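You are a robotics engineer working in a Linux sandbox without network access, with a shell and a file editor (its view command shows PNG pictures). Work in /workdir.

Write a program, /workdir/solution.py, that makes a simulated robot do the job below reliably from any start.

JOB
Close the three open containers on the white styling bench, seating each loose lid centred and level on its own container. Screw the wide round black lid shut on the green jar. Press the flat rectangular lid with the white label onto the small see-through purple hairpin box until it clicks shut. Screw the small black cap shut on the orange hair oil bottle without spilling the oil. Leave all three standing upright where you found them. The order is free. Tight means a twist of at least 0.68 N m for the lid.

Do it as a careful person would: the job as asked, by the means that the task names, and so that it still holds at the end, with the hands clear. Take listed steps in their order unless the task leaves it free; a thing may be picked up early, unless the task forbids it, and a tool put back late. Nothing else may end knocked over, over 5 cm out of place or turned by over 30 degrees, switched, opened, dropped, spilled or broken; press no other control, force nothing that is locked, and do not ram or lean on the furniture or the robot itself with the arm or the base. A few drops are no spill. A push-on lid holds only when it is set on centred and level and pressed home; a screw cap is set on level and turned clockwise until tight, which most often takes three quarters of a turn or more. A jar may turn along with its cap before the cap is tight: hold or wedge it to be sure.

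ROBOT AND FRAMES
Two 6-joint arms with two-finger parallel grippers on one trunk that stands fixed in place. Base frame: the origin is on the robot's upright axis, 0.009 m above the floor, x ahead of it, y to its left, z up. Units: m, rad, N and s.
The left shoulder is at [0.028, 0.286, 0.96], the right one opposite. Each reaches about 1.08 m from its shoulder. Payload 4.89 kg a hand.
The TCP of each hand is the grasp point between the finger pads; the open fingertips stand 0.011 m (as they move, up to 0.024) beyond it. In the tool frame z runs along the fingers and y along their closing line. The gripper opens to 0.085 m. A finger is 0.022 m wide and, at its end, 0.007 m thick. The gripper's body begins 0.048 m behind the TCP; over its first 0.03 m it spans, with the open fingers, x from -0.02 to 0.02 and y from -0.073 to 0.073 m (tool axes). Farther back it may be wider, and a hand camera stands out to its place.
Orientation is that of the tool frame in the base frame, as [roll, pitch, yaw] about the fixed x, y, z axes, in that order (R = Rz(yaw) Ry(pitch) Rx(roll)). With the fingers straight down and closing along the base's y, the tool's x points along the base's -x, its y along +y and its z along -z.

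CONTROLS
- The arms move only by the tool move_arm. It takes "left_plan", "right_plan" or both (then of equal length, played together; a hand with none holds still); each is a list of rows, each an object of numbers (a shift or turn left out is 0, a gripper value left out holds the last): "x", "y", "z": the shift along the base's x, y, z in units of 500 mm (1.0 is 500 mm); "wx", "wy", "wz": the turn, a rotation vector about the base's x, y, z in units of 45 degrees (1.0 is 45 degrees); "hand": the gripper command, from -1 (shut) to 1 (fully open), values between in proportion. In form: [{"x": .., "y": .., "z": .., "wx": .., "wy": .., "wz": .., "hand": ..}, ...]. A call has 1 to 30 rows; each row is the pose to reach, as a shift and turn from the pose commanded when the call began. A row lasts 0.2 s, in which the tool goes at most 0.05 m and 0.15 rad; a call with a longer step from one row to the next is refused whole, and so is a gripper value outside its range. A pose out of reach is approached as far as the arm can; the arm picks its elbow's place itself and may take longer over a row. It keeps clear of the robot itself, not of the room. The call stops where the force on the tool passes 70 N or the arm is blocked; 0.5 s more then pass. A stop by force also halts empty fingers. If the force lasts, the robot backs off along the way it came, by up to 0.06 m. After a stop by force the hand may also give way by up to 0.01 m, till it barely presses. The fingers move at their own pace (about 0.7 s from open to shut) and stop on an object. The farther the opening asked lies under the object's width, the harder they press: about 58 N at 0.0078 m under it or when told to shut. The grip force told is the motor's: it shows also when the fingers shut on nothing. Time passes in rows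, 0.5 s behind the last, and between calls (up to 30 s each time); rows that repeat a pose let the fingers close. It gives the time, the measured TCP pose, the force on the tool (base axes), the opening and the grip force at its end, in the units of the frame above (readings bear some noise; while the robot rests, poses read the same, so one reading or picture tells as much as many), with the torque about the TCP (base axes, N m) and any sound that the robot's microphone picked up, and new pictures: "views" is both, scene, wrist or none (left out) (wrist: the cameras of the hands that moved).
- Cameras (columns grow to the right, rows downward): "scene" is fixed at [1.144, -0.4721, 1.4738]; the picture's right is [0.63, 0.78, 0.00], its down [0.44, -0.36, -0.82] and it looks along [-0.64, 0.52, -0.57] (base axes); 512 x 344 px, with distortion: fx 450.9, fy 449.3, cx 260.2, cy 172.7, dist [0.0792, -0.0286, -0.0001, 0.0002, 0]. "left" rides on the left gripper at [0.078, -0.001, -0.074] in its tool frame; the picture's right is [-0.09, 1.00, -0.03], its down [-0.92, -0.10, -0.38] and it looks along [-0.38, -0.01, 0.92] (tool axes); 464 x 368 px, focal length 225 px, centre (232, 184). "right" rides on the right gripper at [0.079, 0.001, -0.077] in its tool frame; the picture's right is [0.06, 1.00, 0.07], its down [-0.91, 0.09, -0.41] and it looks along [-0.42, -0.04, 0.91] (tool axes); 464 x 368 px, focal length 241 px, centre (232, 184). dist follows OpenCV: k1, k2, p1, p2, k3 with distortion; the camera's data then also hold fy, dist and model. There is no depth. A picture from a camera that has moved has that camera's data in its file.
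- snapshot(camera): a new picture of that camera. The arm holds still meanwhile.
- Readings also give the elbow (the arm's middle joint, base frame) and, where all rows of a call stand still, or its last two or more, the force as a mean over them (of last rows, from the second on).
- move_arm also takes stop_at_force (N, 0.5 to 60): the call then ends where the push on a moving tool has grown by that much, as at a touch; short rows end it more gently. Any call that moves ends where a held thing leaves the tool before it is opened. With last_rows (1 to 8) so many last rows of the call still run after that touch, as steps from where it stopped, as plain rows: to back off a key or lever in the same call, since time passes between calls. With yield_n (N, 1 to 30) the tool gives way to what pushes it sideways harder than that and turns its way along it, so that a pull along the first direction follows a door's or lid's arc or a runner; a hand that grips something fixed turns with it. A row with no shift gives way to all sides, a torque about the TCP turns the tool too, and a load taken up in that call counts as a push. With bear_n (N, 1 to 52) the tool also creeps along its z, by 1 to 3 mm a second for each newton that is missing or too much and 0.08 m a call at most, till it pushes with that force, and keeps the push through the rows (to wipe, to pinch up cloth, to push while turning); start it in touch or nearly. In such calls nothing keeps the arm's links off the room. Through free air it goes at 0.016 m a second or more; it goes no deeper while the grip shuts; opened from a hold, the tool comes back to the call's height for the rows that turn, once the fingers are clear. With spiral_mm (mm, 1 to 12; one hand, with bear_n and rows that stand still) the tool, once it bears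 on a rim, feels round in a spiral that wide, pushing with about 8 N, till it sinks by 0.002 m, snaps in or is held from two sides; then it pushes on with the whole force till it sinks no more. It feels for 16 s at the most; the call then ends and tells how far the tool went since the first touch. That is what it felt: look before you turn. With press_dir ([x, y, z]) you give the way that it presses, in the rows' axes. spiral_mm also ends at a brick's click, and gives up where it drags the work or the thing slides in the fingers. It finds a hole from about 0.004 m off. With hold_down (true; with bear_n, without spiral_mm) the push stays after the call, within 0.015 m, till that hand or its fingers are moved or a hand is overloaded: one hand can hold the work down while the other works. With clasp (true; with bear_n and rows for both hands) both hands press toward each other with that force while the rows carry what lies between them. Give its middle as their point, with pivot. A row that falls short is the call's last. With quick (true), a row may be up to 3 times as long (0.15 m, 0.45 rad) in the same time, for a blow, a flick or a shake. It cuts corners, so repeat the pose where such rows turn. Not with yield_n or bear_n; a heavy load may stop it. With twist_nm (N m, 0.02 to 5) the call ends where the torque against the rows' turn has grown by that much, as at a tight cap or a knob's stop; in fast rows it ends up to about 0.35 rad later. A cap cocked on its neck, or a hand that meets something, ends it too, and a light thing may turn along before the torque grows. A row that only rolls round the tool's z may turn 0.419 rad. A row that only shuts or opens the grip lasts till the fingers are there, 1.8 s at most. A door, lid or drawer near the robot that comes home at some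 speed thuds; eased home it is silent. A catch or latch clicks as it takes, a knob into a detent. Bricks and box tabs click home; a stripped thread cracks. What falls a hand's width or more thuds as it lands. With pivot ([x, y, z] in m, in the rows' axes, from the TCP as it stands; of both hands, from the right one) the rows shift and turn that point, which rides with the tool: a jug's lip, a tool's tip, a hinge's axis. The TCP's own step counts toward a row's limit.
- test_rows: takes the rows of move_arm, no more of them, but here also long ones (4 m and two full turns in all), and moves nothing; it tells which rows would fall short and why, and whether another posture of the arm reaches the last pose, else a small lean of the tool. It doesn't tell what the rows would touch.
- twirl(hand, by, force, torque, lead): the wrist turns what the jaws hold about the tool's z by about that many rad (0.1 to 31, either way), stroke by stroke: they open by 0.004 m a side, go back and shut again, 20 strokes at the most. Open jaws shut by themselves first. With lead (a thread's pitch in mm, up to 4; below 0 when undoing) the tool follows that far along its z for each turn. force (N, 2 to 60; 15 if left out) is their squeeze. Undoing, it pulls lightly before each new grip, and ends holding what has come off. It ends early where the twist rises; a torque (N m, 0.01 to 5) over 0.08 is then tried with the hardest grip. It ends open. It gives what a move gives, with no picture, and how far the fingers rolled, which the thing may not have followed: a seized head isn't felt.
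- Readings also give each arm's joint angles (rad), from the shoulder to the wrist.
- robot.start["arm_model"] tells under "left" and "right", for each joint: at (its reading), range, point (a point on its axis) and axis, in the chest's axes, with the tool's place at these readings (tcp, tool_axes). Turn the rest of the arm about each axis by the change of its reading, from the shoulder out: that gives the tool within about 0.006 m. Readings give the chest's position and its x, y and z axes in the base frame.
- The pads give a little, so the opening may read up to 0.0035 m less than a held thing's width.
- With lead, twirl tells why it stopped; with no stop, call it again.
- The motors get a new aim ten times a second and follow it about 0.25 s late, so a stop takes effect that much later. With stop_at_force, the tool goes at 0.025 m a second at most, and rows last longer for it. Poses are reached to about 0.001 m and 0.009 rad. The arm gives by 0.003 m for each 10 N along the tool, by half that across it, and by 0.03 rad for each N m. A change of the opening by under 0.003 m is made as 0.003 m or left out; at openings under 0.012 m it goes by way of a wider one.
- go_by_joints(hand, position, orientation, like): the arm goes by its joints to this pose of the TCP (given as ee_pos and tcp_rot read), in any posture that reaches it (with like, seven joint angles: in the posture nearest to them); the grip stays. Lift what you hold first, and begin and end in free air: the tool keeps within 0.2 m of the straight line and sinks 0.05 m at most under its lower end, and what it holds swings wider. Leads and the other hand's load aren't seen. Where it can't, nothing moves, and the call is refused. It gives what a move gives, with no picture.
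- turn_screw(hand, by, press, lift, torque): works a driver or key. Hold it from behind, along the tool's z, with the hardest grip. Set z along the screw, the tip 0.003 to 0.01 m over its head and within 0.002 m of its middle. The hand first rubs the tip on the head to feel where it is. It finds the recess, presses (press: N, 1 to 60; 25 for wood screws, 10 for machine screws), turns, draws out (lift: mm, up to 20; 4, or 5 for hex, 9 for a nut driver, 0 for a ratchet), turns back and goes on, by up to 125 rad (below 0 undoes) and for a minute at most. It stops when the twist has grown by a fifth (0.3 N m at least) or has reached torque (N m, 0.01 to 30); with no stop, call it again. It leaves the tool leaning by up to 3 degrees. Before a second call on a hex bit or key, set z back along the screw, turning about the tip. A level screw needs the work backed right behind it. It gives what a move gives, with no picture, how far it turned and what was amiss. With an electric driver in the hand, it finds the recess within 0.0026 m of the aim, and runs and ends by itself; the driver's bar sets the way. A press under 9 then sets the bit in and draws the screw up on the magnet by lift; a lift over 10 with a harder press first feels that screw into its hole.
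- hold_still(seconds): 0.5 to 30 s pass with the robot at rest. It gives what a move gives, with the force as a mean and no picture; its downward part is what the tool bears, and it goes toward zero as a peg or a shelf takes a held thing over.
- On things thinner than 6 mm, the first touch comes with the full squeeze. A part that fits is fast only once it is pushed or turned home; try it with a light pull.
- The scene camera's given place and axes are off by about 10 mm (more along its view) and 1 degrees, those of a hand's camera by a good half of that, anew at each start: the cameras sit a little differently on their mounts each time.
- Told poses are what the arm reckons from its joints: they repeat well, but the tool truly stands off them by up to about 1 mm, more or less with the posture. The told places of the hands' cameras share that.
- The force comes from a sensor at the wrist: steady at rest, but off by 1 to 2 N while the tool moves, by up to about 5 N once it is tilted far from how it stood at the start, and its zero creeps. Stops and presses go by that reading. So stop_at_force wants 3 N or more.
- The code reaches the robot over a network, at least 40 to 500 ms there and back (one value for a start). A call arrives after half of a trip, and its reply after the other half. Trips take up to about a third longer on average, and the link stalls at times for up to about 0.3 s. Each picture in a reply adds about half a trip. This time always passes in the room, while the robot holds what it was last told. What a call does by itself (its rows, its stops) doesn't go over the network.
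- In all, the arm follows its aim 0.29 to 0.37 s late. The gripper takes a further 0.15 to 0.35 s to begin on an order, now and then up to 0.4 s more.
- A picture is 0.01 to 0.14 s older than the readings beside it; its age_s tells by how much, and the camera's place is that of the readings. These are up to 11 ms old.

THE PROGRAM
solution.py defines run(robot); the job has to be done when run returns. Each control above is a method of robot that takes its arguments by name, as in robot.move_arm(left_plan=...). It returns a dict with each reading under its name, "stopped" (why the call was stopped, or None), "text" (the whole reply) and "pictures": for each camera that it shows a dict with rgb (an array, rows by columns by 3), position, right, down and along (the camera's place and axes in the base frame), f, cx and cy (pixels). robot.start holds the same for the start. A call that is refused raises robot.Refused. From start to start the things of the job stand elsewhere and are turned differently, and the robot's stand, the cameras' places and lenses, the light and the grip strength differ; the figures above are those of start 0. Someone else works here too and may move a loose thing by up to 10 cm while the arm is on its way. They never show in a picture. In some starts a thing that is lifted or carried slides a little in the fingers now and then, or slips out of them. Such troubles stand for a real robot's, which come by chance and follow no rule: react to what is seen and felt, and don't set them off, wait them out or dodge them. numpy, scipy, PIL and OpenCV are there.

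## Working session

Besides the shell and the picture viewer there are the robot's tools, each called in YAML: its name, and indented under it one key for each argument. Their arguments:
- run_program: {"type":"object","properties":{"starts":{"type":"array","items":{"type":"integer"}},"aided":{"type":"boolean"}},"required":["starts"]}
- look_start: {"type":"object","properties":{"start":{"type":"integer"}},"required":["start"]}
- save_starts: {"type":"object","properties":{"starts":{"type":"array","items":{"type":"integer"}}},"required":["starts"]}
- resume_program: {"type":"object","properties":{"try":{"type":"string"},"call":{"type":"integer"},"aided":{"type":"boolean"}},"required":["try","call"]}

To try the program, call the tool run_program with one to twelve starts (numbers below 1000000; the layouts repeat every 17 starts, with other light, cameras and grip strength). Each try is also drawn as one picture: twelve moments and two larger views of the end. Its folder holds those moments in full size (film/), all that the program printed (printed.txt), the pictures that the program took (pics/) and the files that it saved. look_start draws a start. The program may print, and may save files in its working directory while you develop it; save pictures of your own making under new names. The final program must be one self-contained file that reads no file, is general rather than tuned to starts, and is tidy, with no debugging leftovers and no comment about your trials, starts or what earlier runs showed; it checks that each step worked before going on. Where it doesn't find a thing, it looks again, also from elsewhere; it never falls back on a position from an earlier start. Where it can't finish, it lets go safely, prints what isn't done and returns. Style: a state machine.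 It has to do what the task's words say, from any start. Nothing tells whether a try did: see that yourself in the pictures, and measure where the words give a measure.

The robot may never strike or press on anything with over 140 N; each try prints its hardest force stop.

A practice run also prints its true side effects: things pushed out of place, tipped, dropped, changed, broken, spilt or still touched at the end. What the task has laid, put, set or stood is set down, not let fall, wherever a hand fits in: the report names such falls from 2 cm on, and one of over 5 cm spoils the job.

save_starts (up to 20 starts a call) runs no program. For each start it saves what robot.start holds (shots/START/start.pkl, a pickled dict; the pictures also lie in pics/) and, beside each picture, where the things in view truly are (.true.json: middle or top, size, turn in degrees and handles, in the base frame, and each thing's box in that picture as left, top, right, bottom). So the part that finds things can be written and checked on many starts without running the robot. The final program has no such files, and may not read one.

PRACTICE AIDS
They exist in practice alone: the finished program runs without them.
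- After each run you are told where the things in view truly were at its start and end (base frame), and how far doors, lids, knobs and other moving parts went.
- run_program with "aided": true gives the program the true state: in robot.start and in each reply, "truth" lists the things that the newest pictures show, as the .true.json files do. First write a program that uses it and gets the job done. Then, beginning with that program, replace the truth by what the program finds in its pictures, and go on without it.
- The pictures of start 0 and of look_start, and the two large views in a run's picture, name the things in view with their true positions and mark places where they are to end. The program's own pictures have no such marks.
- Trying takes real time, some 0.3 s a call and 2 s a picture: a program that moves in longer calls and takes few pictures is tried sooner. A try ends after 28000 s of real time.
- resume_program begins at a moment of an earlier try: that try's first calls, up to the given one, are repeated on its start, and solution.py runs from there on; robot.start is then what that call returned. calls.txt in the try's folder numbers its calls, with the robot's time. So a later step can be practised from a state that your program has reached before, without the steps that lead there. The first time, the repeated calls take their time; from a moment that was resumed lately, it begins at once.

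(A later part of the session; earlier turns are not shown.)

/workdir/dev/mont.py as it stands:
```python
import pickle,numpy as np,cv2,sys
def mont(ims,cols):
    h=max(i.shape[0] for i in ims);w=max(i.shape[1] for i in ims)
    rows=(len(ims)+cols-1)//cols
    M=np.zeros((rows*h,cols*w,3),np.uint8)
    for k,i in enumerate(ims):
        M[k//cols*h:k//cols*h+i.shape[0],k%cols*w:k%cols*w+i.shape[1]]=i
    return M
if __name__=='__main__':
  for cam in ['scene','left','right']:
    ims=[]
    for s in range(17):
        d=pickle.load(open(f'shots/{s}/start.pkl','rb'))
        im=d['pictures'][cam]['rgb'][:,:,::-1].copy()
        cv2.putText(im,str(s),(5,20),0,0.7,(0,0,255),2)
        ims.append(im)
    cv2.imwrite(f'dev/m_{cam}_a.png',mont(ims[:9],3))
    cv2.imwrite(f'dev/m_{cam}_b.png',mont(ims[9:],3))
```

View /workdir/dev/m_right_a.png

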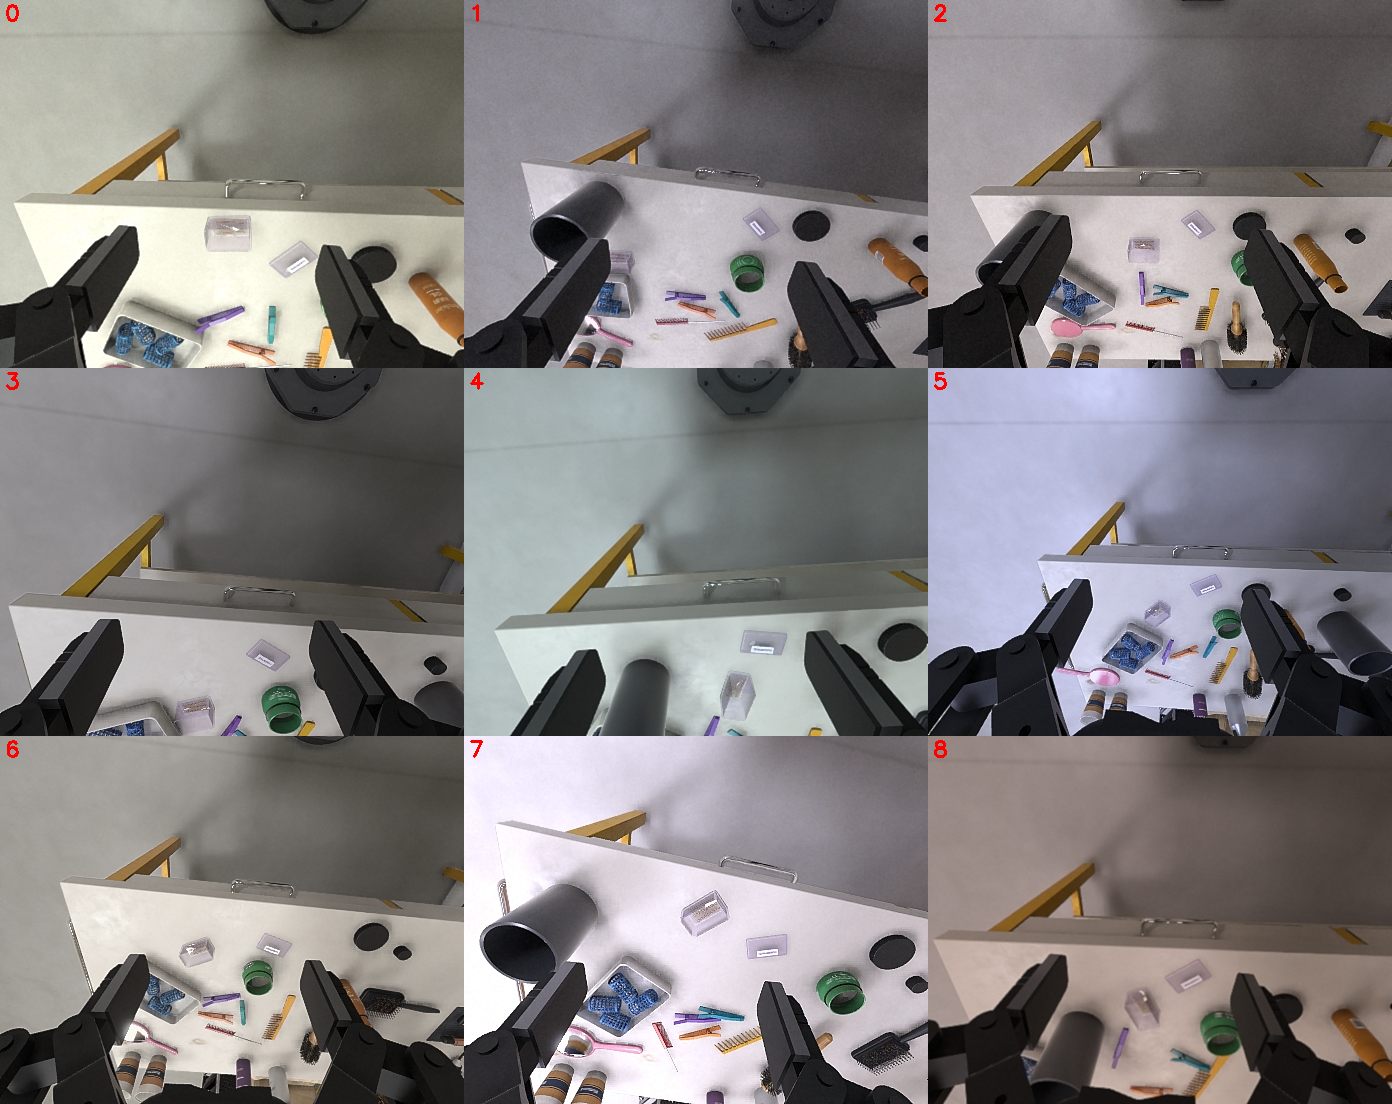

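```bash
cd /workdir; python3 - <<'E'
import json,pickle,numpy as np
for s in range(17):
    seen=set()
    for c in ['scene','left','right']:
        for t in json.load(open(f'shots/{s}/pics/000_{c}.true.json'))['things']:
            if t['name'] in('lid',) or 'size' not in t:
                k=json.dumps({a:b for a,b in t.items() if a!='box'})
                if k not in seen: print(s,k); seen.add(k)
for s in range(17):
    d=pickle.load(open(f'shots/{s}/start.pkl','rb'))
    print(s,d['left_ee_pos'],d['right_ee_pos'],d['chest position'],d['pictures']['scene']['position'],[ (p['f'],p['rgb'].shape[:2], 'dist' in p) for p in d['pictures'].values()])
E
```

```text
0 {"name": "lid", "centre": [0.702, 0.268, 0.877], "size": [0.034, 0.034, 0.022], "yaw": -88.0, "tilt": 0, "foot_top_z": [0.866, 0.888]}
0 {"name": "lid", "centre": [0.736, 0.022, 0.874], "size": [0.078, 0.078, 0.016], "yaw": -65.0, "tilt": 0, "foot_top_z": [0.866, 0.882]}
1 {"name": "lid", "centre": [0.733, 0.244, 0.808], "size": [0.034, 0.034, 0.02], "yaw": -104.0, "tilt": 0, "foot_top_z": [0.798, 0.818]}
1 {"name": "lid", "centre": [0.721, -0.017, 0.805], "size": [0.079, 0.078, 0.015], "yaw": -90.0, "tilt": 0, "foot_top_z": [0.798, 0.813]}
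2 {"name": "lid", "centre": [0.78, 0.333, 0.831], "size": [0.03, 0.03, 0.02], "yaw": -71.0, "tilt": 0, "foot_top_z": [0.821, 0.842]}
2 {"name": "lid", "centre": [0.776, 0.087, 0.829], "size": [0.07, 0.07, 0.015], "yaw": -85.0, "tilt": 0, "foot_top_z": [0.821, 0.837]}
3 {"name": "lid", "centre": [0.774, 0.037, 0.8], "size": [0.03, 0.03, 0.02], "yaw": -128.0, "tilt": 0, "foot_top_z": [0.79, 0.81]}
5 {"name": "lid", "centre": [0.75, 0.124, 0.702], "size": [0.029, 0.029, 0.017], "yaw": -69.0, "tilt": 0, "foot_top_z": [0.693, 0.71]}
6 {"name": "lid", "centre": [0.769, 0.056, 0.802], "size": [0.031, 0.031, 0.02], "yaw": -134.0, "tilt": 0, "foot_top_z": [0.792, 0.812]}
6 {"name": "lid", "centre": [0.729, -0.032, 0.799], "size": [0.072, 0.071, 0.015], "yaw": -48.0, "tilt": 0, "foot_top_z": [0.792, 0.807]}
7 {"name": "lid", "centre": [0.833, 0.051, 0.751], "size": [0.031, 0.031, 0.019], "yaw": -83.0, "tilt": 0, "foot_top_z": [0.742, 0.761]}
7 {"name": "lid", "centre": [0.766, -0.033, 0.749], "size": [0.072, 0.071, 0.014], "yaw": -107.0, "tilt": 0, "foot_top_z": [0.742, 0.756]}
8 {"name": "lid", "centre": [0.777, 0.335, 0.842], "size": [0.034, 0.034, 0.021], "yaw": -28.0, "tilt": 0, "foot_top_z": [0.831, 0.852]}
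8 {"name": "lid", "centre": [0.816, 0.1, 0.839], "size": [0.079, 0.078, 0.015], "yaw": -75.0, "tilt": 0, "foot_top_z": [0.831, 0.847]}
10 {"name": "lid", "centre": [0.769, 0.3, 0.813], "size": [0.033, 0.033, 0.02], "yaw": -96.0, "tilt": 0, "foot_top_z": [0.803, 0.823]}
11 {"name": "lid", "centre": [0.762, 0.164, 0.797], "size": [0.033, 0.033, 0.02], "yaw": -78.0, "tilt": 0, "foot_top_z": [0.787, 0.807]}
11 {"name": "lid", "centre": [0.761, -0.095, 0.795], "size": [0.077, 0.076, 0.015], "yaw": -87.0, "tilt": 0, "foot_top_z": [0.787, 0.802]}
12 {"name": "lid", "centre": [0.814, 0.186, 0.713], "size": [0.029, 0.029, 0.018], "yaw": -87.0, "tilt": 0, "foot_top_z": [0.704, 0.722]}
12 {"name": "lid", "centre": [0.723, 0.035, 0.711], "size": [0.068, 0.067, 0.013], "yaw": -49.0, "tilt": 0, "foot_top_z": [0.704, 0.717]}
12 {"name": "teal straightener arm", "centre": [0.966, 0.511, 0.746], "handles": [[0.967, 0.536, 0.75]], "moves": "turns", "axis": [1.0, -0.02, 0.0], "pivot": [0.969, 0.641, 0.725], "now": -6.0, "shut_open": [-6.0, 0.0]}
13 {"name": "lid", "centre": [0.814, 0.28, 0.887], "size": [0.033, 0.033, 0.022], "yaw": -73.0, "tilt": 0, "foot_top_z": [0.876, 0.898]}
15 {"name": "lid", "centre": [0.825, 0.105, 0.799], "size": [0.03, 0.03, 0.02], "yaw": -104.0, "tilt": 0, "foot_top_z": [0.789, 0.809]}
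16 {"name": "lid", "centre": [0.74, -0.14, 0.884], "size": [0.079, 0.078, 0.016], "yaw": -39.0, "tilt": 0, "foot_top_z": [0.876, 0.892]}
16 {"name": "lid", "centre": [0.766, 0.052, 0.887], "size": [0.034, 0.034, 0.022], "yaw": -89.0, "tilt": 0, "foot_top_z": [0.876, 0.898]}
0 [0.5342, 0.1696, 1.151] [0.5046, -0.2436, 1.163] [0.0, -0.0002, 0.9599] [ 1.144  -0.4721  1.4738] [(450.9, (344, 512), True), (241.3, (368, 464), False), (225.0, (368, 464), False)]
1 [0.5345, 0.1683, 1.0966] [0.5341, -0.2768, 1.1522] [0.0001, 0.0001, 0.9598] [ 1.3663 -0.5738  1.4369] [(371.8, (344, 512), True), (201.3, (368, 464), False), (222.8, (368, 464), False)]
2 [0.5898, 0.2903, 1.124] [0.5445, -0.13, 1.1425] [-0.0, 0.0001, 0.9599] [ 1.1636 -0.1936  1.5986] [(388.2, (344, 512), True), (216.8, (368, 464), False), (211.3, (368, 464), False)]
3 [0.5515, 0.0993, 1.1007] [0.4833, -0.3967, 1.0523] [-0.0, -0.0, 0.96] [0.8866 0.4651 1.4587] [(466.4, (344, 512), True), (232.6, (368, 464), False), (222.3, (368, 464), False)]
4 [0.3723, 0.109, 1.2873] [0.4883, -0.2746, 1.2013] [-0.0001, -0.0001, 0.96] [1.2331 0.043  1.7255] [(376.5, (344, 512), True), (231.6, (368, 464), False), (197.0, (368, 464), False)]
5 [0.5359, 0.1652, 1.0323] [0.5083, -0.3118, 1.0323] [-0.0, -0.0001, 0.9599] [ 1.2154 -0.4151  1.4029] [(352.9, (344, 512), True), (198.9, (368, 464), False), (194.2, (368, 464), False)]
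6 [0.5464, 0.1254, 1.0562] [0.5392, -0.3607, 1.1392] [-0.0001, -0.0, 0.9601] [ 1.3584 -0.2465  1.4379] [(461.8, (344, 512), True), (215.3, (368, 464), False), (218.3, (368, 464), False)]
7 [0.5782, 0.1995, 1.0764] [0.6209, -0.4143, 1.0467] [0.0003, 0.0, 0.9601] [ 0.9077 -0.8533  1.7854] [(449.4, (344, 512), True), (240.2, (368, 464), False), (232.8, (368, 464), False)]
8 [0.619, 0.371, 1.1124] [0.5297, -0.1838, 1.1345] [0.0001, -0.0001, 0.9601] [ 1.3185 -0.2033  1.5109] [(425.3, (344, 512), True), (240.0, (368, 464), False), (201.4, (368, 464), False)]
9 [0.3761, 0.0949, 1.2284] [0.479, -0.2907, 1.2638] [-0.0002, -0.0, 0.96] [ 1.3271 -0.2057  1.6048] [(388.7, (344, 512), True), (202.7, (368, 464), False), (225.8, (368, 464), False)]
10 [0.4934, 0.2639, 1.1529] [0.518, -0.2155, 1.1345] [-0.0001, -0.0001, 0.96] [ 1.2758 -0.3252  1.5052] [(381.0, (344, 512), True), (234.3, (368, 464), False), (233.5, (368, 464), False)]
11 [0.5279, 0.1874, 1.0762] [0.6297, -0.3283, 1.1099] [-0.0001, -0.0, 0.9599] [ 0.9486 -0.5423  1.5619] [(363.4, (344, 512), True), (246.0, (368, 464), False), (204.0, (368, 464), False)]
12 [0.648, 0.322, 0.9732] [0.5298, -0.1826, 1.0159] [-0.0, -0.0001, 0.9601] [ 1.2571 -0.3606  1.3038] [(428.8, (344, 512), True), (214.4, (368, 464), False), (237.7, (368, 464), False)]
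13 [0.4971, 0.2593, 1.1869] [0.5191, -0.2118, 1.1885] [0.0001, -0.0, 0.96] [ 0.8034 -0.6161  1.7105] [(319.6, (344, 512), True), (209.6, (368, 464), False), (238.4, (368, 464), False)]
14 [0.3747, 0.1026, 1.2455] [0.4746, -0.2982, 1.2312] [-0.0001, 0.0, 0.9601] [ 1.1616 -0.5929  1.5493] [(365.8, (344, 512), True), (226.3, (368, 464), False), (238.2, (368, 464), False)]
15 [0.5761, 0.2313, 1.1482] [0.5103, -0.2317, 1.1535] [0.0, 0.0001, 0.96] [ 1.0542 -0.5349  1.6161] [(312.7, (344, 512), True), (209.7, (368, 464), False), (236.6, (368, 464), False)]
16 [0.4587, 0.1208, 1.1956] [0.4717, -0.303, 1.1771] [-0.0002, 0.0, 0.96] [ 1.1691 -1.1179  1.8517] [(426.8, (344, 512), True), (195.7, (368, 464), False), (203.4, (368, 464), False)]
```

look_start:
  start: 3

```text
clock: 0.0
left_ee_pos: [0.5515, 0.0993, 1.1007]
left_tcp_rot: [3.141, 0.0, -3.141]
left_ft_force: [0.0, 0.0, 0.0]
left_ft_torque: [0.0, 0.0, 0.0]
left_gripper_width: 0.0852
left_grip_force: 0.0
left_joint angles: [0.347, 0.192, 0.0, 1.468, 1.658, 1.571, 0.347]
left_elbow: [0.1341, 0.3861, 1.377]
right_ee_pos: [0.4833, -0.3967, 1.0523]
right_tcp_rot: [-3.142, 0.0, -3.142]
right_ft_force: [0.0, 0.0, 0.0]
right_ft_torque: [0.0, 0.0, 0.0]
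right_gripper_width: 0.0852
right_grip_force: 0.2
right_joint angles: [-0.267, -0.192, 0.0, 1.976, 1.784, 1.571, -0.267]
right_elbow: [-0.0159, -0.3919, 1.377]
chest position: [-0.0, -0.0, 0.96]
chest axes: [[1.0, 0.0, 0.0], [0.0, 1.0, 0.0], [0.0, 0.0, 1.0]]
pictures: runs/002_start3/pics/000_scene.png, runs/002_start3/pics/000_right.png, runs/002_start3/pics/000_left.png
```

```bash
cd /workdir; cat > dev/xlib.py <<'E'
import numpy as np, pickle, time
from scipy.spatial.transform import Rotation as Rot
def rz(a): return Rot.from_rotvec([0,0,a]).as_matrix()
def ry(a): return Rot.from_rotvec([0,a,0]).as_matrix()
def rx(a): return Rot.from_rotvec([a,0,0]).as_matrix()
DOWN=np.diag([-1.,1,-1])
def ori(yaw=0,lean=0): return rz(yaw)@ry(-lean)@DOWN
class X:
    def __init__(s,robot):
        s.r=robot; s.last=robot.start; s.log=[]; s.T={}; s.note(robot.start,'start')
    def note(s,rep,tag=''):
        s.last=rep
        for t in rep.get('truth',[]) if isinstance(rep.get('truth',[]),list) else rep['truth'].get('things',[]):
            n=t['name']
            if n=='lid': n='jarlid' if t['size'][0]>0.05 else 'cap'
            s.T[n]=t
        if rep.get('pictures'):
            s.log.append((tag,rep))
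        return rep
    def save(s): pickle.dump(s.log,open('log.pkl','wb'))
    def pose(s,h): return np.array(s.last[h+'_ee_pos']),Rot.from_euler('xyz',s.last[h+'_tcp_rot']).as_matrix()
    def show(s,h,tag=''):
        l=s.last
        extra=[x for x in l['text'].split('\n') if not x.startswith(('left_','right_','chest','clock','pictures'))]
        print(f"{tag} t={l['clock']} p={l[h+'_ee_pos']} r={l[h+'_tcp_rot']} F={l[h+'_ft_force']} T={l[h+'_ft_torque']} w={l[h+'_gripper_width']} g={l[h+'_grip_force']} stop={l['stopped']}",extra)
    def rows(s,d,w,n=None,width=None,v=0.04,om=0.13):
        d=np.array(d,float);w=np.array(w,float)
        n=n or int(max(1,np.ceil(np.linalg.norm(d)/v),np.ceil(np.linalg.norm(w)/om)))
        out=[]
        for i in range(1,n+1):
            a=d*i/n/0.5;b=w*i/n/(np.pi/4)
            r=dict(x=a[0],y=a[1],z=a[2],wx=b[0],wy=b[1],wz=b[2])
            r={k:float(x) for k,x in r.items()}
            if width is not None: r['hand']=float(np.clip(width/0.085*2-1,-1,1))
            out.append(r)
        return out
    def rel(s,h,d=(0,0,0),w=(0,0,0),n=None,width=None,v=0.04,om=0.13,tag='',**k):
        s.note(s.r.move_arm(**{h+'_plan':s.rows(d,w,n,width,v,om)},**k),tag); s.show(h,tag); return s.last
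    def go(s,h,p,R=None,**k):
        p0,R0=s.pose(h)
        w=(0,0,0) if R is None else Rot.from_matrix(R@R0.T).as_rotvec()
        return s.rel(h,np.array(p)-p0,w,**k)
    def grip(s,h,width,tag='grip',**k): return s.rel(h,width=width,tag=tag,**k)
    def snap(s,c,tag=''):
        rep=s.r.snapshot(camera=c)
        l=s.last
        s.note({**l,**rep},tag)
        return rep
E
cat > dev/e1.py <<'E'
def run(robot):
    x=X(robot)
    print(type(robot.start['truth']), robot.start['truth'])
    print([a for a in dir(robot) if not a.startswith('_')])
    T=dict(x.T)
    def top(n): return np.array([*T[n]['centre'][:2],T[n]['foot_top_z'][1]])
    for n in ['hairpin box','hairpin box lid']:
        x.go('right',top(n)+[0,0,0.06],ori(0),tag=n,views='wrist')
        print('target',top(n)+[0,0,0.06])
        x.go('right',top(n)+[0.04,0,0.03],ori(0),tag=n,views='wrist')
        x.go('right',top(n)+[0,0,0.1],ori(0),tag=n)
    print(x.last['text']); print(x.last.keys())
    x.go('right',top('hair clay jar')+[0,0,0.06],ori(0),tag='jar',views='both')
    x.go('right',top('hair clay jar')+[0,0,0.03],ori(1.0),tag='jar',views='wrist')
    x.go('right',top('jarlid')+[0,0,0.07],ori(0),tag='jarlid',views='wrist')
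    r=x.snap('right'); print(r.keys(), r['text'])
    x.go('right',[0.55,-0.2,1.05],ori(0))
    x.go('left',top('hair oil bottle')+[0,0,0.05],ori(0),tag='bottle',views='both')
    x.go('left',top('cap')+[0,0,0.16],ori(0),tag='cap',views='wrist')
    print(robot.test_rows(left_plan=[dict(x=0.5)]))
    x.go('left',[0.55,0.3,1.1],ori(0))
    x.go('right',[0.55,-0.1,1.0],ori(0.3,1.4),tag='side',views='both')
    x.go('right',[0.72,-0.05,1.0],ori(0.5,1.3),tag='side',views='both')
    x.save()
E
cat > dev/mk.sh <<'E'
#!/bin/bash
cd /workdir; cat dev/xlib.py "$@" > solution.py
E
chmod +x dev/mk.sh; dev/mk.sh dev/e1.py
```

```text
(no output)
```

run_program:
  starts: [0]
  aided: true

```text
start 0: the program ran to its end; ended at 34 s after 17 calls; force stops 0; side effects: none; picture: runs/003_start0/film.png
truly, at the start (base frame, m): hair clay jar middle [0.84, -0.009, 0.895], turned 30.0 degrees; hairpin box middle [0.685, -0.252, 0.888], turned -82.0 degrees; hair oil bottle middle [0.768, 0.126, 0.936], turned -57.0 degrees; lid middle [0.702, 0.268, 0.877], turned -88.0 degrees; hairpin middle [0.674, -0.253, 0.871], turned -87.0 degrees; hairpin middle [0.685, -0.252, 0.871], turned -83.0 degrees; hairpin middle [0.697, -0.25, 0.871], turned -79.0 degrees; lid middle [0.736, 0.022, 0.874], turned -65.0 degrees; brush pot middle [0.812, 0.334, 0.937], turned -43.0 degrees; hairpin box lid middle [0.747, -0.125, 0.87], turned -40.0 degrees
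truly, at the end (base frame, m): hair clay jar middle [0.84, -0.009, 0.895], turned 30.0 degrees; hairpin box middle [0.685, -0.252, 0.888], turned -82.0 degrees; hair oil bottle middle [0.768, 0.126, 0.936], turned -57.0 degrees; lid middle [0.736, 0.022, 0.874], turned -65.0 degrees; hairpin box lid middle [0.747, -0.125, 0.87], turned -40.0 degrees; hairpin middle [0.697, -0.25, 0.871], turned -79.0 degrees; hairpin middle [0.685, -0.252, 0.871], turned -83.0 degrees; hairpin middle [0.674, -0.253, 0.871], turned -87.0 degrees; teal clip jaw middle [0.938, -0.14, 0.881], turned to -0.0 degrees (shut 0.0, open 32.0); lid middle [0.702, 0.268, 0.877], turned -88.0 degrees; sectioning clip middle [0.938, -0.14, 0.868], turned 6.0 degrees; brush pot middle [0.812, 0.334, 0.937], turned -43.0 degrees; wide tooth comb middle [1.044, -0.02, 0.869], turned 2.0 degrees; orange clip jaw middle [1.028, -0.177, 0.881], turned to -0.0 degrees (shut 0.0, open 32.0); sectioning clip middle [1.028, -0.177, 0.868], turned -101.0 degrees; round brush middle [1.041, 0.119, 0.898], turned -6.0 degrees
truly, parts that move: purple clip jaw turns from 0 (shut) to 32 (open) degrees: -0 at the start, -0 to -0 on the way, -0 at the end; teal clip jaw turns from 0 (shut) to 32 (open) degrees: -0 at the start, -0 to -0 on the way, -0 at the end; roller drawer slides from 0 (shut) to 403 (open) mm: 0 at the start, 0 to 0 on the way, 0 at the end; orange clip jaw turns from 0 (shut) to 32 (open) degrees: -0 at the start, -0 to -0 on the way, -0 at the end
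'centre': [0.685, -0.252, 0.888], 'size': [0.08, 0.049, 0.044], 'yaw': -82.0, 'tilt': 0, 'foot_top_z': [0.866, 0.91]}, {'name': 'hair oil bottle', 'centre': [0.768, 0.126, 0.936], 'size': [0.045, 0.045, 0.14], 'yaw': -57.0, 'tilt': 0, 'foot_top_z': [0.866, 1.006]}, {'name': 'lid', 'centre': [0.702, 0.268, 0.877], 'size': [0.034, 0.034, 0.022], 'yaw': -88.0, 'tilt': 0, 'foot_top_z': [0.866, 0.888]}, {'name': 'brush pot', 'centre': [0.812, 0.334, 0.937], 'size': [0.111, 0.111, 0.143], 'yaw': -43.0, 'tilt': 0, 'foot_top_z': [0.866, 1.009]}, {'name': 'hairpin', 'centre': [0.674, -0.253, 0.871], 'size': [0.053, 0.005, 0.002], 'yaw': -87.0, 'tilt': 0, 'foot_top_z': [0.87, 0.873]}, {'name': 'hairpin', 'centre': [0.685, -0.252, 0.871], 'size': [0.053, 0.005, 0.002], 'yaw': -83.0, 'tilt': 0, 'foot_top_z': [0.87, 0.873]}, {'name': 'hairpin', 'centre': [0.697, -0.25, 0.871], 'size': [0.053, 0.005, 0.002], 'yaw': -79.0, 'tilt': 0, 'foot_top_z': [0.87, 0.873]}, {'name': 'hairpin box lid', 'centre': [0.747, -0.125, 0.87], 'size': [0.082, 0.051, 0.008], 'yaw': -40.0, 'tilt': 0, 'foot_top_z': [0.866, 0.874]}, {'name': 'lid', 'centre': [0.736, 0.022, 0.874], 'size': [0.078, 0.078, 0.016], 'yaw': -65.0, 'tilt': 0, 'foot_top_z': [0.866, 0.882]}, {'name': 'paddle brush', 'centre': [1.036, 0.306, 0.883], 'size': [0.258, 0.087, 0.035], 'yaw': -78.0, 'tilt': 0, 'foot_top_z': [0.865, 0.901]}, {'name': 'teal clip jaw', 'centre': [0.938, -0.14, 0.881], 'handles': [[0.888, -0.145, 0.893]], 'moves': 'turns', 'axis': [0.1, -1.0, 0.0], 'pivot': [0.911, -0.143, 0.877], 'now': -0.0, 'shut_open': [0.0, 32.0]}, {'name': 'sectioning clip', 'centre': [0.938, -0.14, 0.868], 'size': [0.117, 0.015, 0.004], 'yaw': 6.0, 'tilt': 0, 'foot_top_z': [0.866, 0.87]}, {'name': 'round brush', 'centre': [1.041, 0.119, 0.898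], 'size': [0.26, 0.066, 0.064], 'yaw': -6.0, 'tilt': 0, 'foot_top_z': [0.866, 0.93]}], 'pictures': {}}
 t=28.4 p=[0.5493, 0.2999, 1.1004] r=[3.141, 0.0, 3.141] F=[-0.3, 0.0, -0.1] T=[-0.02, -0.04, 0.0] w=0.0851 g=0.1 stop=None ["left joints allow a turn about the tool's z of: [2.967, -2.967]"]
side t=31.4 p=[0.5492, -0.1, 1.0003] r=[-3.105, 1.398, -2.806] F=[-0.5, 3.5, 0.9] T=[-0.09, 0.02, -0.45] w=0.0851 g=0.2 stop=None ["right joints allow a turn about the tool's z of: [2.967, -2.967]"]
side t=33.3 p=[0.7213, -0.0496, 0.9997] r=[-3.136, 1.298, -2.637] F=[-1.3, 3.7, 0.2] T=[-0.13, -0.1, -0.5] w=0.0851 g=0.0 stop=None ["right joints allow a turn about the tool's z of: [2.967, -2.967]"]
```

```bash
cd /workdir; ls runs/003_start0 runs/003_start0/*/; cut -c1-420 runs/003_start0/printed.txt; cat runs/003_start0/calls.txt | cut -c1-200; python3 - <<'E'
import pickle,cv2,sys
sys.path.insert(0,'dev')
from mont import mont
L=pickle.load(open('runs/003_start0/log.pkl','rb'))
ims=[]
for tag,r in L[1:]:
    for c,p in r['pictures'].items():
        if c!='scene': ims.append(p['rgb'][:,:,::-1])
cv2.imwrite('dev/a.png',mont(ims,4))
E
```

```text
runs/003_start0:
calls.txt
film
film.png
log.pkl
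pics
printed.txt
solution.py

runs/003_start0/film/:
00_0s.png
01_7s.png
02_7s.png
03_13s.png
04_18s.png
05_23s.png
06_23s.png
07_28s.png
08_31s.png
09_33s.png
10_33s.png
11_34s.png

runs/003_start0/pics/:
000_left.json
000_left.png
000_right.json
000_right.png
000_scene.json
000_scene.png
001_right.json
001_right.png
002_right.json
002_right.png
004_right.json
004_right.png
006_right.json
006_right.png
008_right.json
008_right.png
008_scene.json
008_scene.png
009_right.json
009_right.png
010_right.json
010_right.png
011_right.json
011_right.png
014_left.json
014_left.png
014_scene.json
014_scene.png
015_left.json
015_left.png
019_right.json
019_right.png
019_scene.json
019_scene.png
020_right.json
020_right.png
020_scene.json
020_scene.png
<class 'list'> [{'name': 'hair clay jar', 'centre': [0.84, -0.009, 0.895], 'size': [0.084, 0.084, 0.058], 'yaw': 30.0, 'tilt': 0, 'foot_top_z': [0.866, 0.924]}, {'name': 'hairpin box', 'centre': [0.685, -0.252, 0.888], 'size': [0.08, 0.049, 0.044], 'yaw': -82.0, 'tilt': 0, 'foot_top_z': [0.866, 0.91]}, {'name': 'hair oil bottle', 'centre': [0.768, 0.126, 0.936], 'size': [0.045, 0.045, 0.14], 'yaw': -57.0, 'tilt': 0, 
['Refused', 'start']
hairpin box t=2.1 p=[0.6855, -0.2516, 0.9699] r=[-3.141, -0.002, 3.142] F=[0.0, -0.2, 0.0] T=[0.02, -0.02, -0.01] w=0.0851 g=0.1 stop=None ["right joints allow a turn about the tool's z of: [2.967, -2.967]"]
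target [ 0.685 -0.252  0.97 ]
hairpin box t=3.3 p=[0.7251, -0.2524, 0.94] r=[-3.141, -0.002, 3.142] F=[-0.1, -0.1, 0.4] T=[0.0, -0.02, 0.0] w=0.0851 g=0.0 stop=None ["right joints allow a turn about the tool's z of: [2.967, -2.967]"]
hairpin box t=4.7 p=[0.6844, -0.2519, 1.0099] r=[3.141, 0.003, 3.14] F=[0.3, -0.2, -0.6] T=[0.02, 0.03, -0.01] w=0.0851 g=0.1 stop=None ["right joints allow a turn about the tool's z of: [2.967, -2.967]"]
hairpin box lid t=7.3 p=[0.7473, -0.1259, 0.9349] r=[3.141, 0.003, 3.14] F=[0.3, -0.2, -0.2] T=[0.03, 0.02, -0.01] w=0.0851 g=0.1 stop=None ["right joints allow a turn about the tool's z of: [2.793, -3.142]"]
target [ 0.747 -0.125  0.934]
hairpin box lid t=9.4 p=[0.7867, -0.1243, 0.9036] r=[3.141, 0.003, 3.14] F=[0.1, -0.6, -0.4] T=[0.09, 0.02, 0.0] w=0.0851 g=0.1 stop=None ["right joints allow a turn about the tool's z of: [2.793, -3.142]"]
hairpin box lid t=10.8 p=[0.7473, -0.1246, 0.9733] r=[-3.141, -0.007, -3.135] F=[-0.1, -0.1, -0.4] T=[0.0, -0.02, -0.01] w=0.0851 g=0.1 stop=None ["right joints allow a turn about the tool's z of: [2.793, -3.142]"]
clock: 10.8
left_ee_pos: [0.5345, 0.1696, 1.1508]
left_tcp_rot: [3.141, 0.0, 3.141]
left_ft_force: [-0.2, -0.2, -0.1]
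left_ft_torque: [0.01, -0.04, -0.02]
left_gripper_width: 0.0851
left_grip_force: 0.0
left_joint angles: [0.234, 0.065, 0.0, 1.484, 1.548, 1.571, 0.232]
left_elbow: [0.0851, 0.4069, 1.384]
right_ee_pos: [0.7473, -0.1246, 0.9733]
right_tcp_rot: [-3.141, -0.007, -3.135]
right_ft_force: [-0.1, -0.1, -0.4]
right_ft_torque: [0.0, -0.02, -0.01]
right_gripper_width: 0.0851
right_grip_force: 0.1
right_joint angles: [0.225, 0.642, 0.0, 1.145, 1.78, 1.569, 0.218]
right_elbow: [0.306, -0.3562, 1.301]
right joints allow a turn about the tool's z of: [2.793, -3.142]
chest position: [0.0002, -0.0002, 0.9599]
chest axes: [[1.0, 0.0, -0.0002], [0.0, 1.0, 0.0], [0.0002, 0.0, 1.0]]
dict_keys(['stopped', 'text', 'clock', 'left_ee_pos', 'left_tcp_rot', 'left_ft_force', 'left_ft_torque', 'left_gripper_width', 'left_grip_force', 'left_joint angles', 'left_elbow', 'right_ee_pos', 'right_tcp_rot', 'right_ft_force', 'right_ft_torque', 'right_gripper_width', 'right_grip_force', 'right_joint angles', 'right_elbow', "right joints allow a turn about the tool's z of", 'chest position', 'chest axes', 'truth
jar t=12.6 p=[0.839, -0.0094, 0.9842] r=[-3.14, 0.004, -3.142] F=[0.4, -0.5, -0.4] T=[0.07, 0.05, 0.0] w=0.0851 g=0.0 stop=None ["right joints allow a turn about the tool's z of: [2.618, -3.316]"]
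jar t=15.0 p=[0.8411, -0.0088, 0.9544] r=[3.14, 0.0, -2.14] F=[0.5, -0.3, -0.3] T=[0.05, 0.06, 0.01] w=0.0851 g=0.0 stop=None ["right joints allow a turn about the tool's z of: [3.665, -2.269]"]
jarlid t=17.5 p=[0.7354, 0.0219, 0.952] r=[3.14, 0.002, 3.141] F=[0.7, 0.3, -0.6] T=[-0.04, 0.08, 0.0] w=0.0851 g=0.0 stop=None ["right joints allow a turn about the tool's z of: [2.618, -3.316]"]
dict_keys(['stopped', 'text', 'taken', 'truth', 'pictures']) taken
 t=20.9 p=[0.5507, -0.2002, 1.0499] r=[3.141, -0.002, 3.135] F=[0.5, -0.3, -0.5] T=[0.05, 0.07, -0.01] w=0.0851 g=0.0 stop=None ["right joints allow a turn about the tool's z of: [2.793, -3.142]"]
bottle t=23.1 p=[0.7678, 0.1267, 1.056] r=[3.141, -0.002, 3.141] F=[-0.6, -0.3, 0.1] T=[0.02, -0.08, -0.01] w=0.0851 g=0.1 stop=None ["left joints allow a turn about the tool's z of: [3.142, -2.793]"]
cap t=25.6 p=[0.7026, 0.2672, 1.0481] r=[3.141, 0.0, 3.141] F=[-0.2, -0.2, -0.3] T=[0.01, -0.04, -0.01] w=0.0851 g=0.1 stop=None ["left joints allow a turn about the tool's z of: [2.967, -2.967]"]
{'stopped': None, 'text': 'left hand would fall short: row 1 (row 1: joint 3 at its end (1 is at the shoulder); short by 0.047 m and 0.0 rad; no clear posture reaches the last pose from here; it does with the tool turned by [0.0, -0.524, 0.0] rad about the base axes)', 'left hand would fall short': 'row 1 (row 1: joint 3 at its end (1 is at the shoulder); short by 0.047 m and 0.0 rad; no clear posture reaches the las
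 t=28.4 p=[0.5493, 0.2999, 1.1004] r=[3.141, 0.0, 3.141] F=[-0.3, 0.0, -0.1] T=[-0.02, -0.04, 0.0] w=0.0851 g=0.1 stop=None ["left joints allow a turn about the tool's z of: [2.967, -2.967]"]
side t=31.4 p=[0.5492, -0.1, 1.0003] r=[-3.105, 1.398, -2.806] F=[-0.5, 3.5, 0.9] T=[-0.09, 0.02, -0.45] w=0.0851 g=0.2 stop=None ["right joints allow a turn about the tool's z of: [2.967, -2.967]"]
side t=33.3 p=[0.7213, -0.0496, 0.9997] r=[-3.136, 1.298, -2.637] F=[-1.3, 3.7, 0.2] T=[-0.13, -0.1, -0.5] w=0.0851 g=0.0 stop=None ["right joints allow a turn about the tool's z of: [2.967, -2.967]"]
1 2.1 s move_arm
2 3.3 s move_arm
3 4.7 s move_arm
4 7.3 s move_arm
5 9.4 s move_arm
6 10.8 s move_arm
7 12.6 s move_arm
8 15.0 s move_arm
9 17.5 s move_arm
10 17.7 s snapshot
11 20.9 s move_arm
12 23.1 s move_arm
13 25.6 s move_arm
14 25.9 s test_rows
15 28.4 s move_arm
16 31.4 s move_arm
17 33.3 s move_arm
```

View /workdir/dev/a.png

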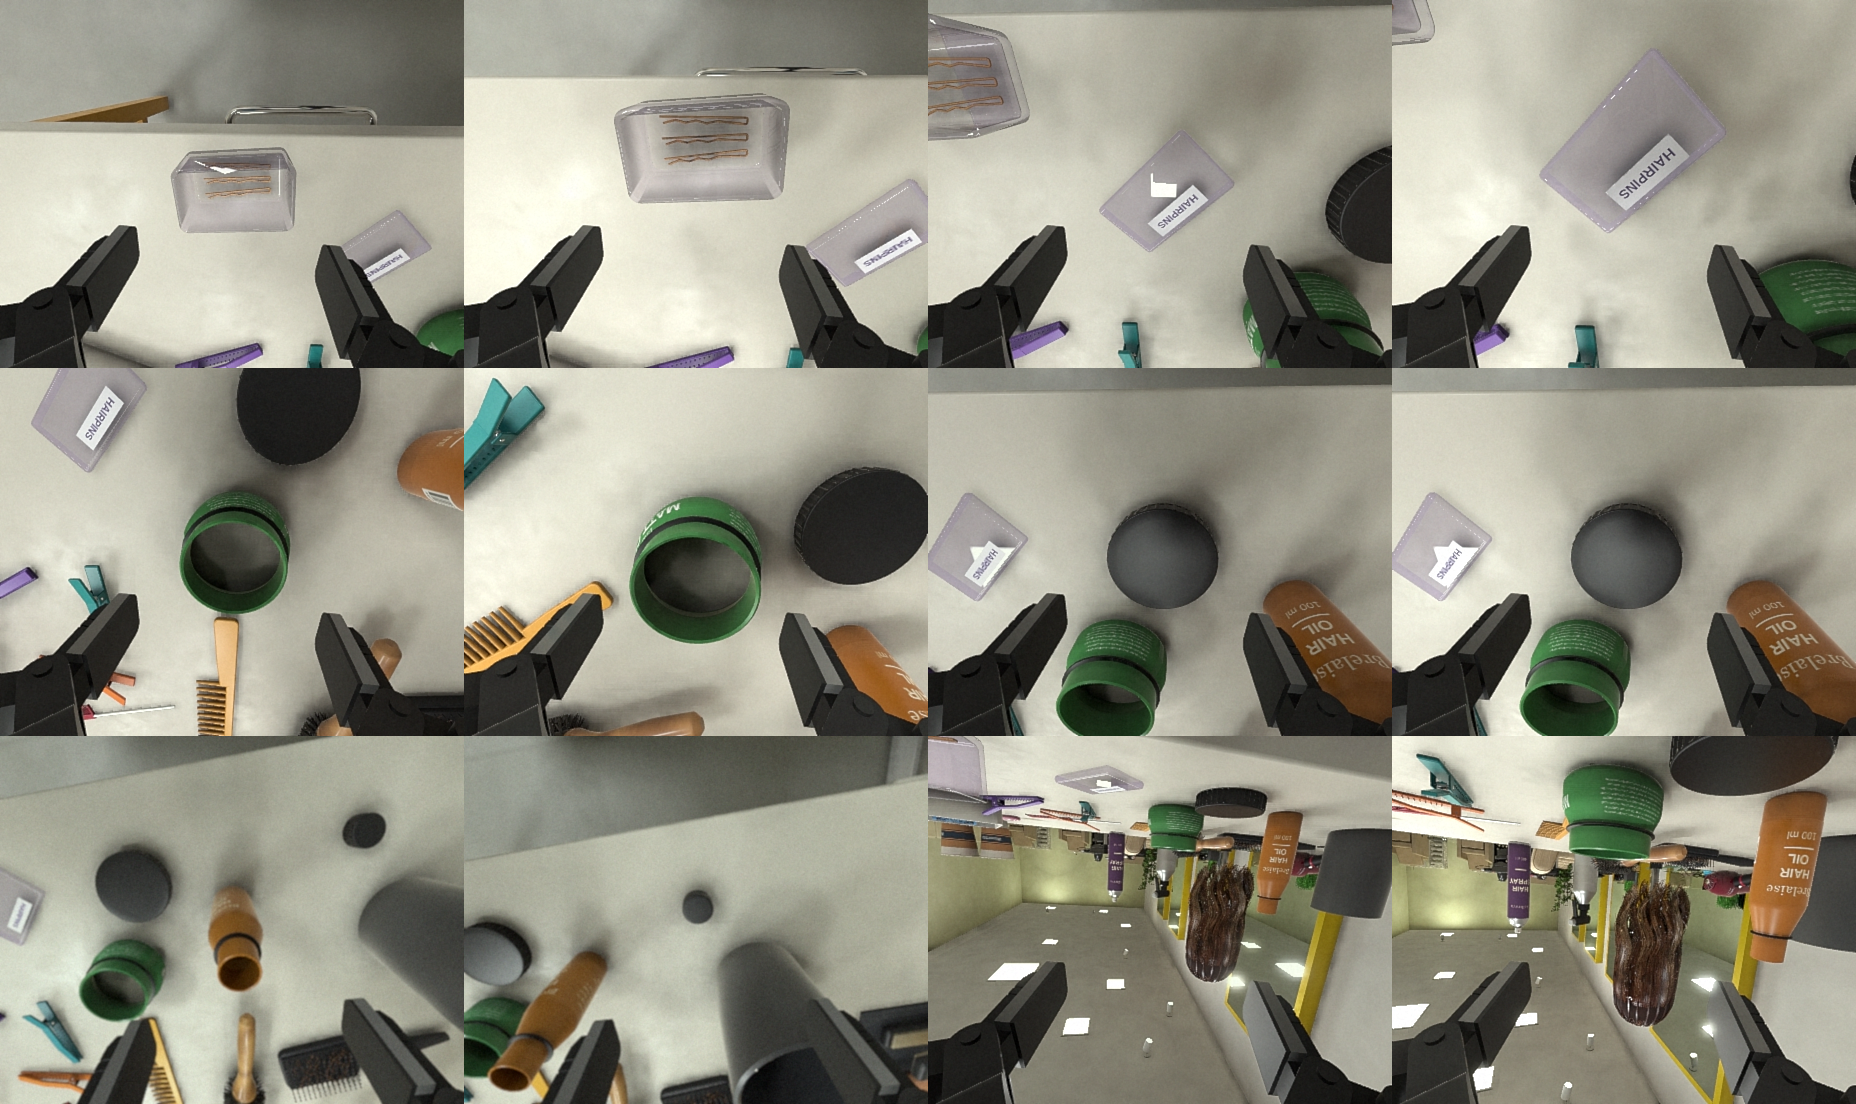

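```bash
cd /workdir; python3 - <<'E'
import pickle,cv2,sys,numpy as np
sys.path.insert(0,'dev')
from mont import mont
L=pickle.load(open('runs/003_start0/log.pkl','rb'))
a=L[-1][1]['pictures']['right']['rgb'][::-1,::-1,::-1][120:368,0:330]
b=L[-2][1]['pictures']['right']['rgb'][::-1,::-1,::-1][180:368,60:464]
c=L[-1][1]['pictures']['scene']['rgb'][:,:,::-1]
d=L[-2][1]['pictures']['scene']['rgb'][:,:,::-1]
f=lambda i,s:cv2.resize(i,None,fx=s,fy=s,interpolation=cv2.INTER_CUBIC)
cv2.imwrite('dev/a.png',mont([f(a,2.2),f(b,2),f(c,1.55),f(d,1.55)],2))
E
```

```text
(no output)
```

View /workdir/dev/a.png

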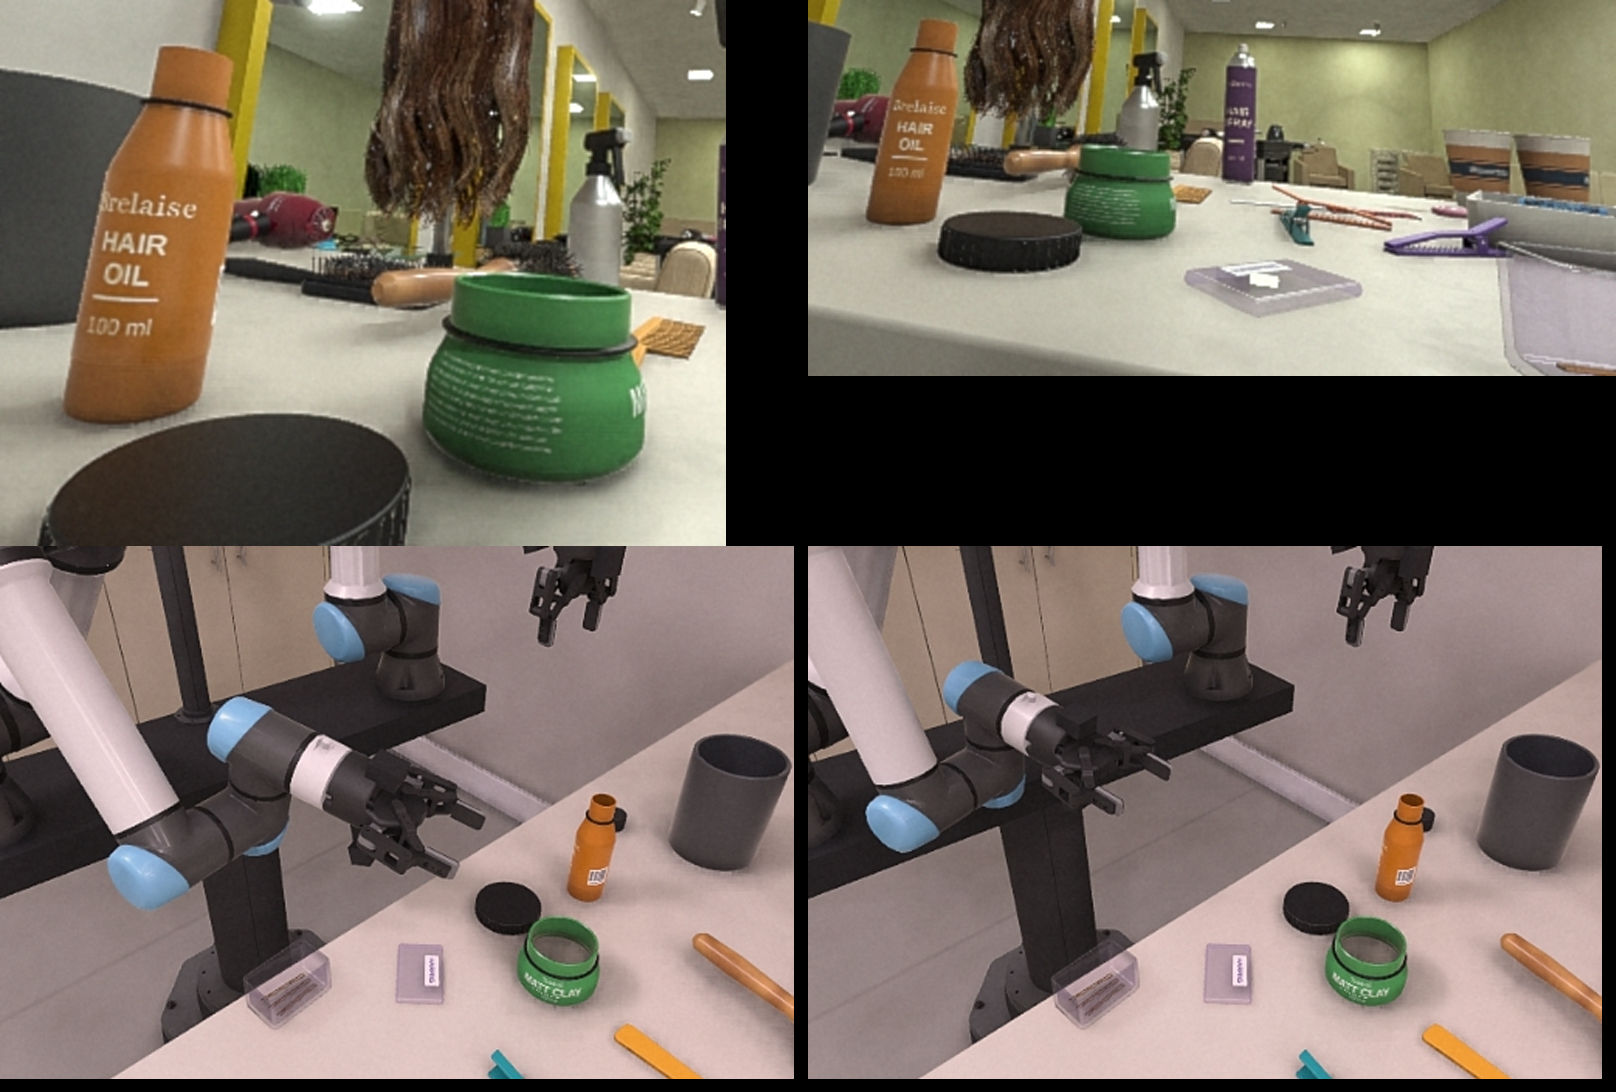

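```bash
cd /workdir; sed -i "s/'chest','clock','pictures'))/'chest','clock','pictures','left joints','right joints'))/" dev/xlib.py; cat > dev/e2.py <<'E'
def run(robot):
    x=X(robot)
    T=dict(x.T)
    def top(n): return np.array([*T[n]['centre'][:2],T[n]['foot_top_z'][1]])
    def tr(*ns):
        x.snap('scene')
        for n in ns: print('   TRUE',n,{k:v for k,v in x.T[n].items() if k not in('name','box','size')})
    h='right'
    tz=T['jarlid']['foot_top_z'][0]
    # box
    a=np.radians(T['hairpin box lid']['yaw']); b=np.radians(T['hairpin box']['yaw'])
    x.go(h,top('hairpin box lid')+[0,0,0.06],ori(a),width=0.07)
    x.go(h,top('hairpin box lid')+[0,0,0.025],ori(a))
    x.rel(h,(0,0,-0.03),n=6,stop_at_force=4,tag='touch table')
    x.rel(h,(0,0,0.005))
    x.grip(h,0.046,views='wrist')
    x.rel(h,(0,0,0.08),views='wrist')
    tr('hairpin box lid')
    x.go(h,top('hairpin box')+[0,0,0.05],ori(b))
    x.go(h,top('hairpin box')+[0,0,0.032],ori(b),views='wrist')
    tr('hairpin box lid','hairpin box')
    x.rel(h,(0,0,-0.03),n=10,stop_at_force=4,tag='touch',views='wrist')
    tr('hairpin box lid','hairpin box')
    for f in (8,15,25,40):
        x.rel(h,n=6,bear_n=f,tag='bear%d'%f)
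        tr('hairpin box lid','hairpin box')
    x.grip(h,0.07)
    x.rel(h,(0,0,0.08),views='wrist')
    tr('hairpin box lid','hairpin box')
    # jar
    x.go(h,top('jarlid')+[0,0,0.15],ori(1.2),width=0.085)
    x.go(h,top('jarlid')+[0,0,0.03],ori(1.2))
    x.go(h,top('jarlid')+[0,0,0.001],ori(1.2))
    x.grip(h,0.0,views='wrist')
    x.rel(h,(0,0,0.08),views='wrist')
    tr('jarlid')
    x.go(h,top('hair clay jar')+[0,0,0.035],ori(2.0))
    x.go(h,top('hair clay jar')+[0,0,0.025],ori(2.0),views='wrist')
    tr('jarlid','hair clay jar')
    x.rel(h,(0,0,-0.03),n=10,stop_at_force=4,tag='touch',views='wrist')
    tr('jarlid','hair clay jar')
    for i in range(10):
        x.rel(h,w=(0,0,-0.45),n=4,bear_n=15,twist_nm=0.8,tag='turn')
        tr('jarlid','hair clay jar')
    x.grip(h,0.085)
    x.rel(h,w=(0,0,4.5),n=15)
    x.grip(h,0)
    for i in range(8):
        x.rel(h,w=(0,0,-0.45),n=4,bear_n=[15,15,15,25,35,50,50,50][i],twist_nm=1.0,tag='turn')
        tr('jarlid','hair clay jar')
        if x.last['stopped']: break
    x.grip(h,0.085)
    x.rel(h,(-0.03,0,0.06),views='wrist')
    x.save()
E
dev/mk.sh dev/e2.py
```

```text
(no output)
```

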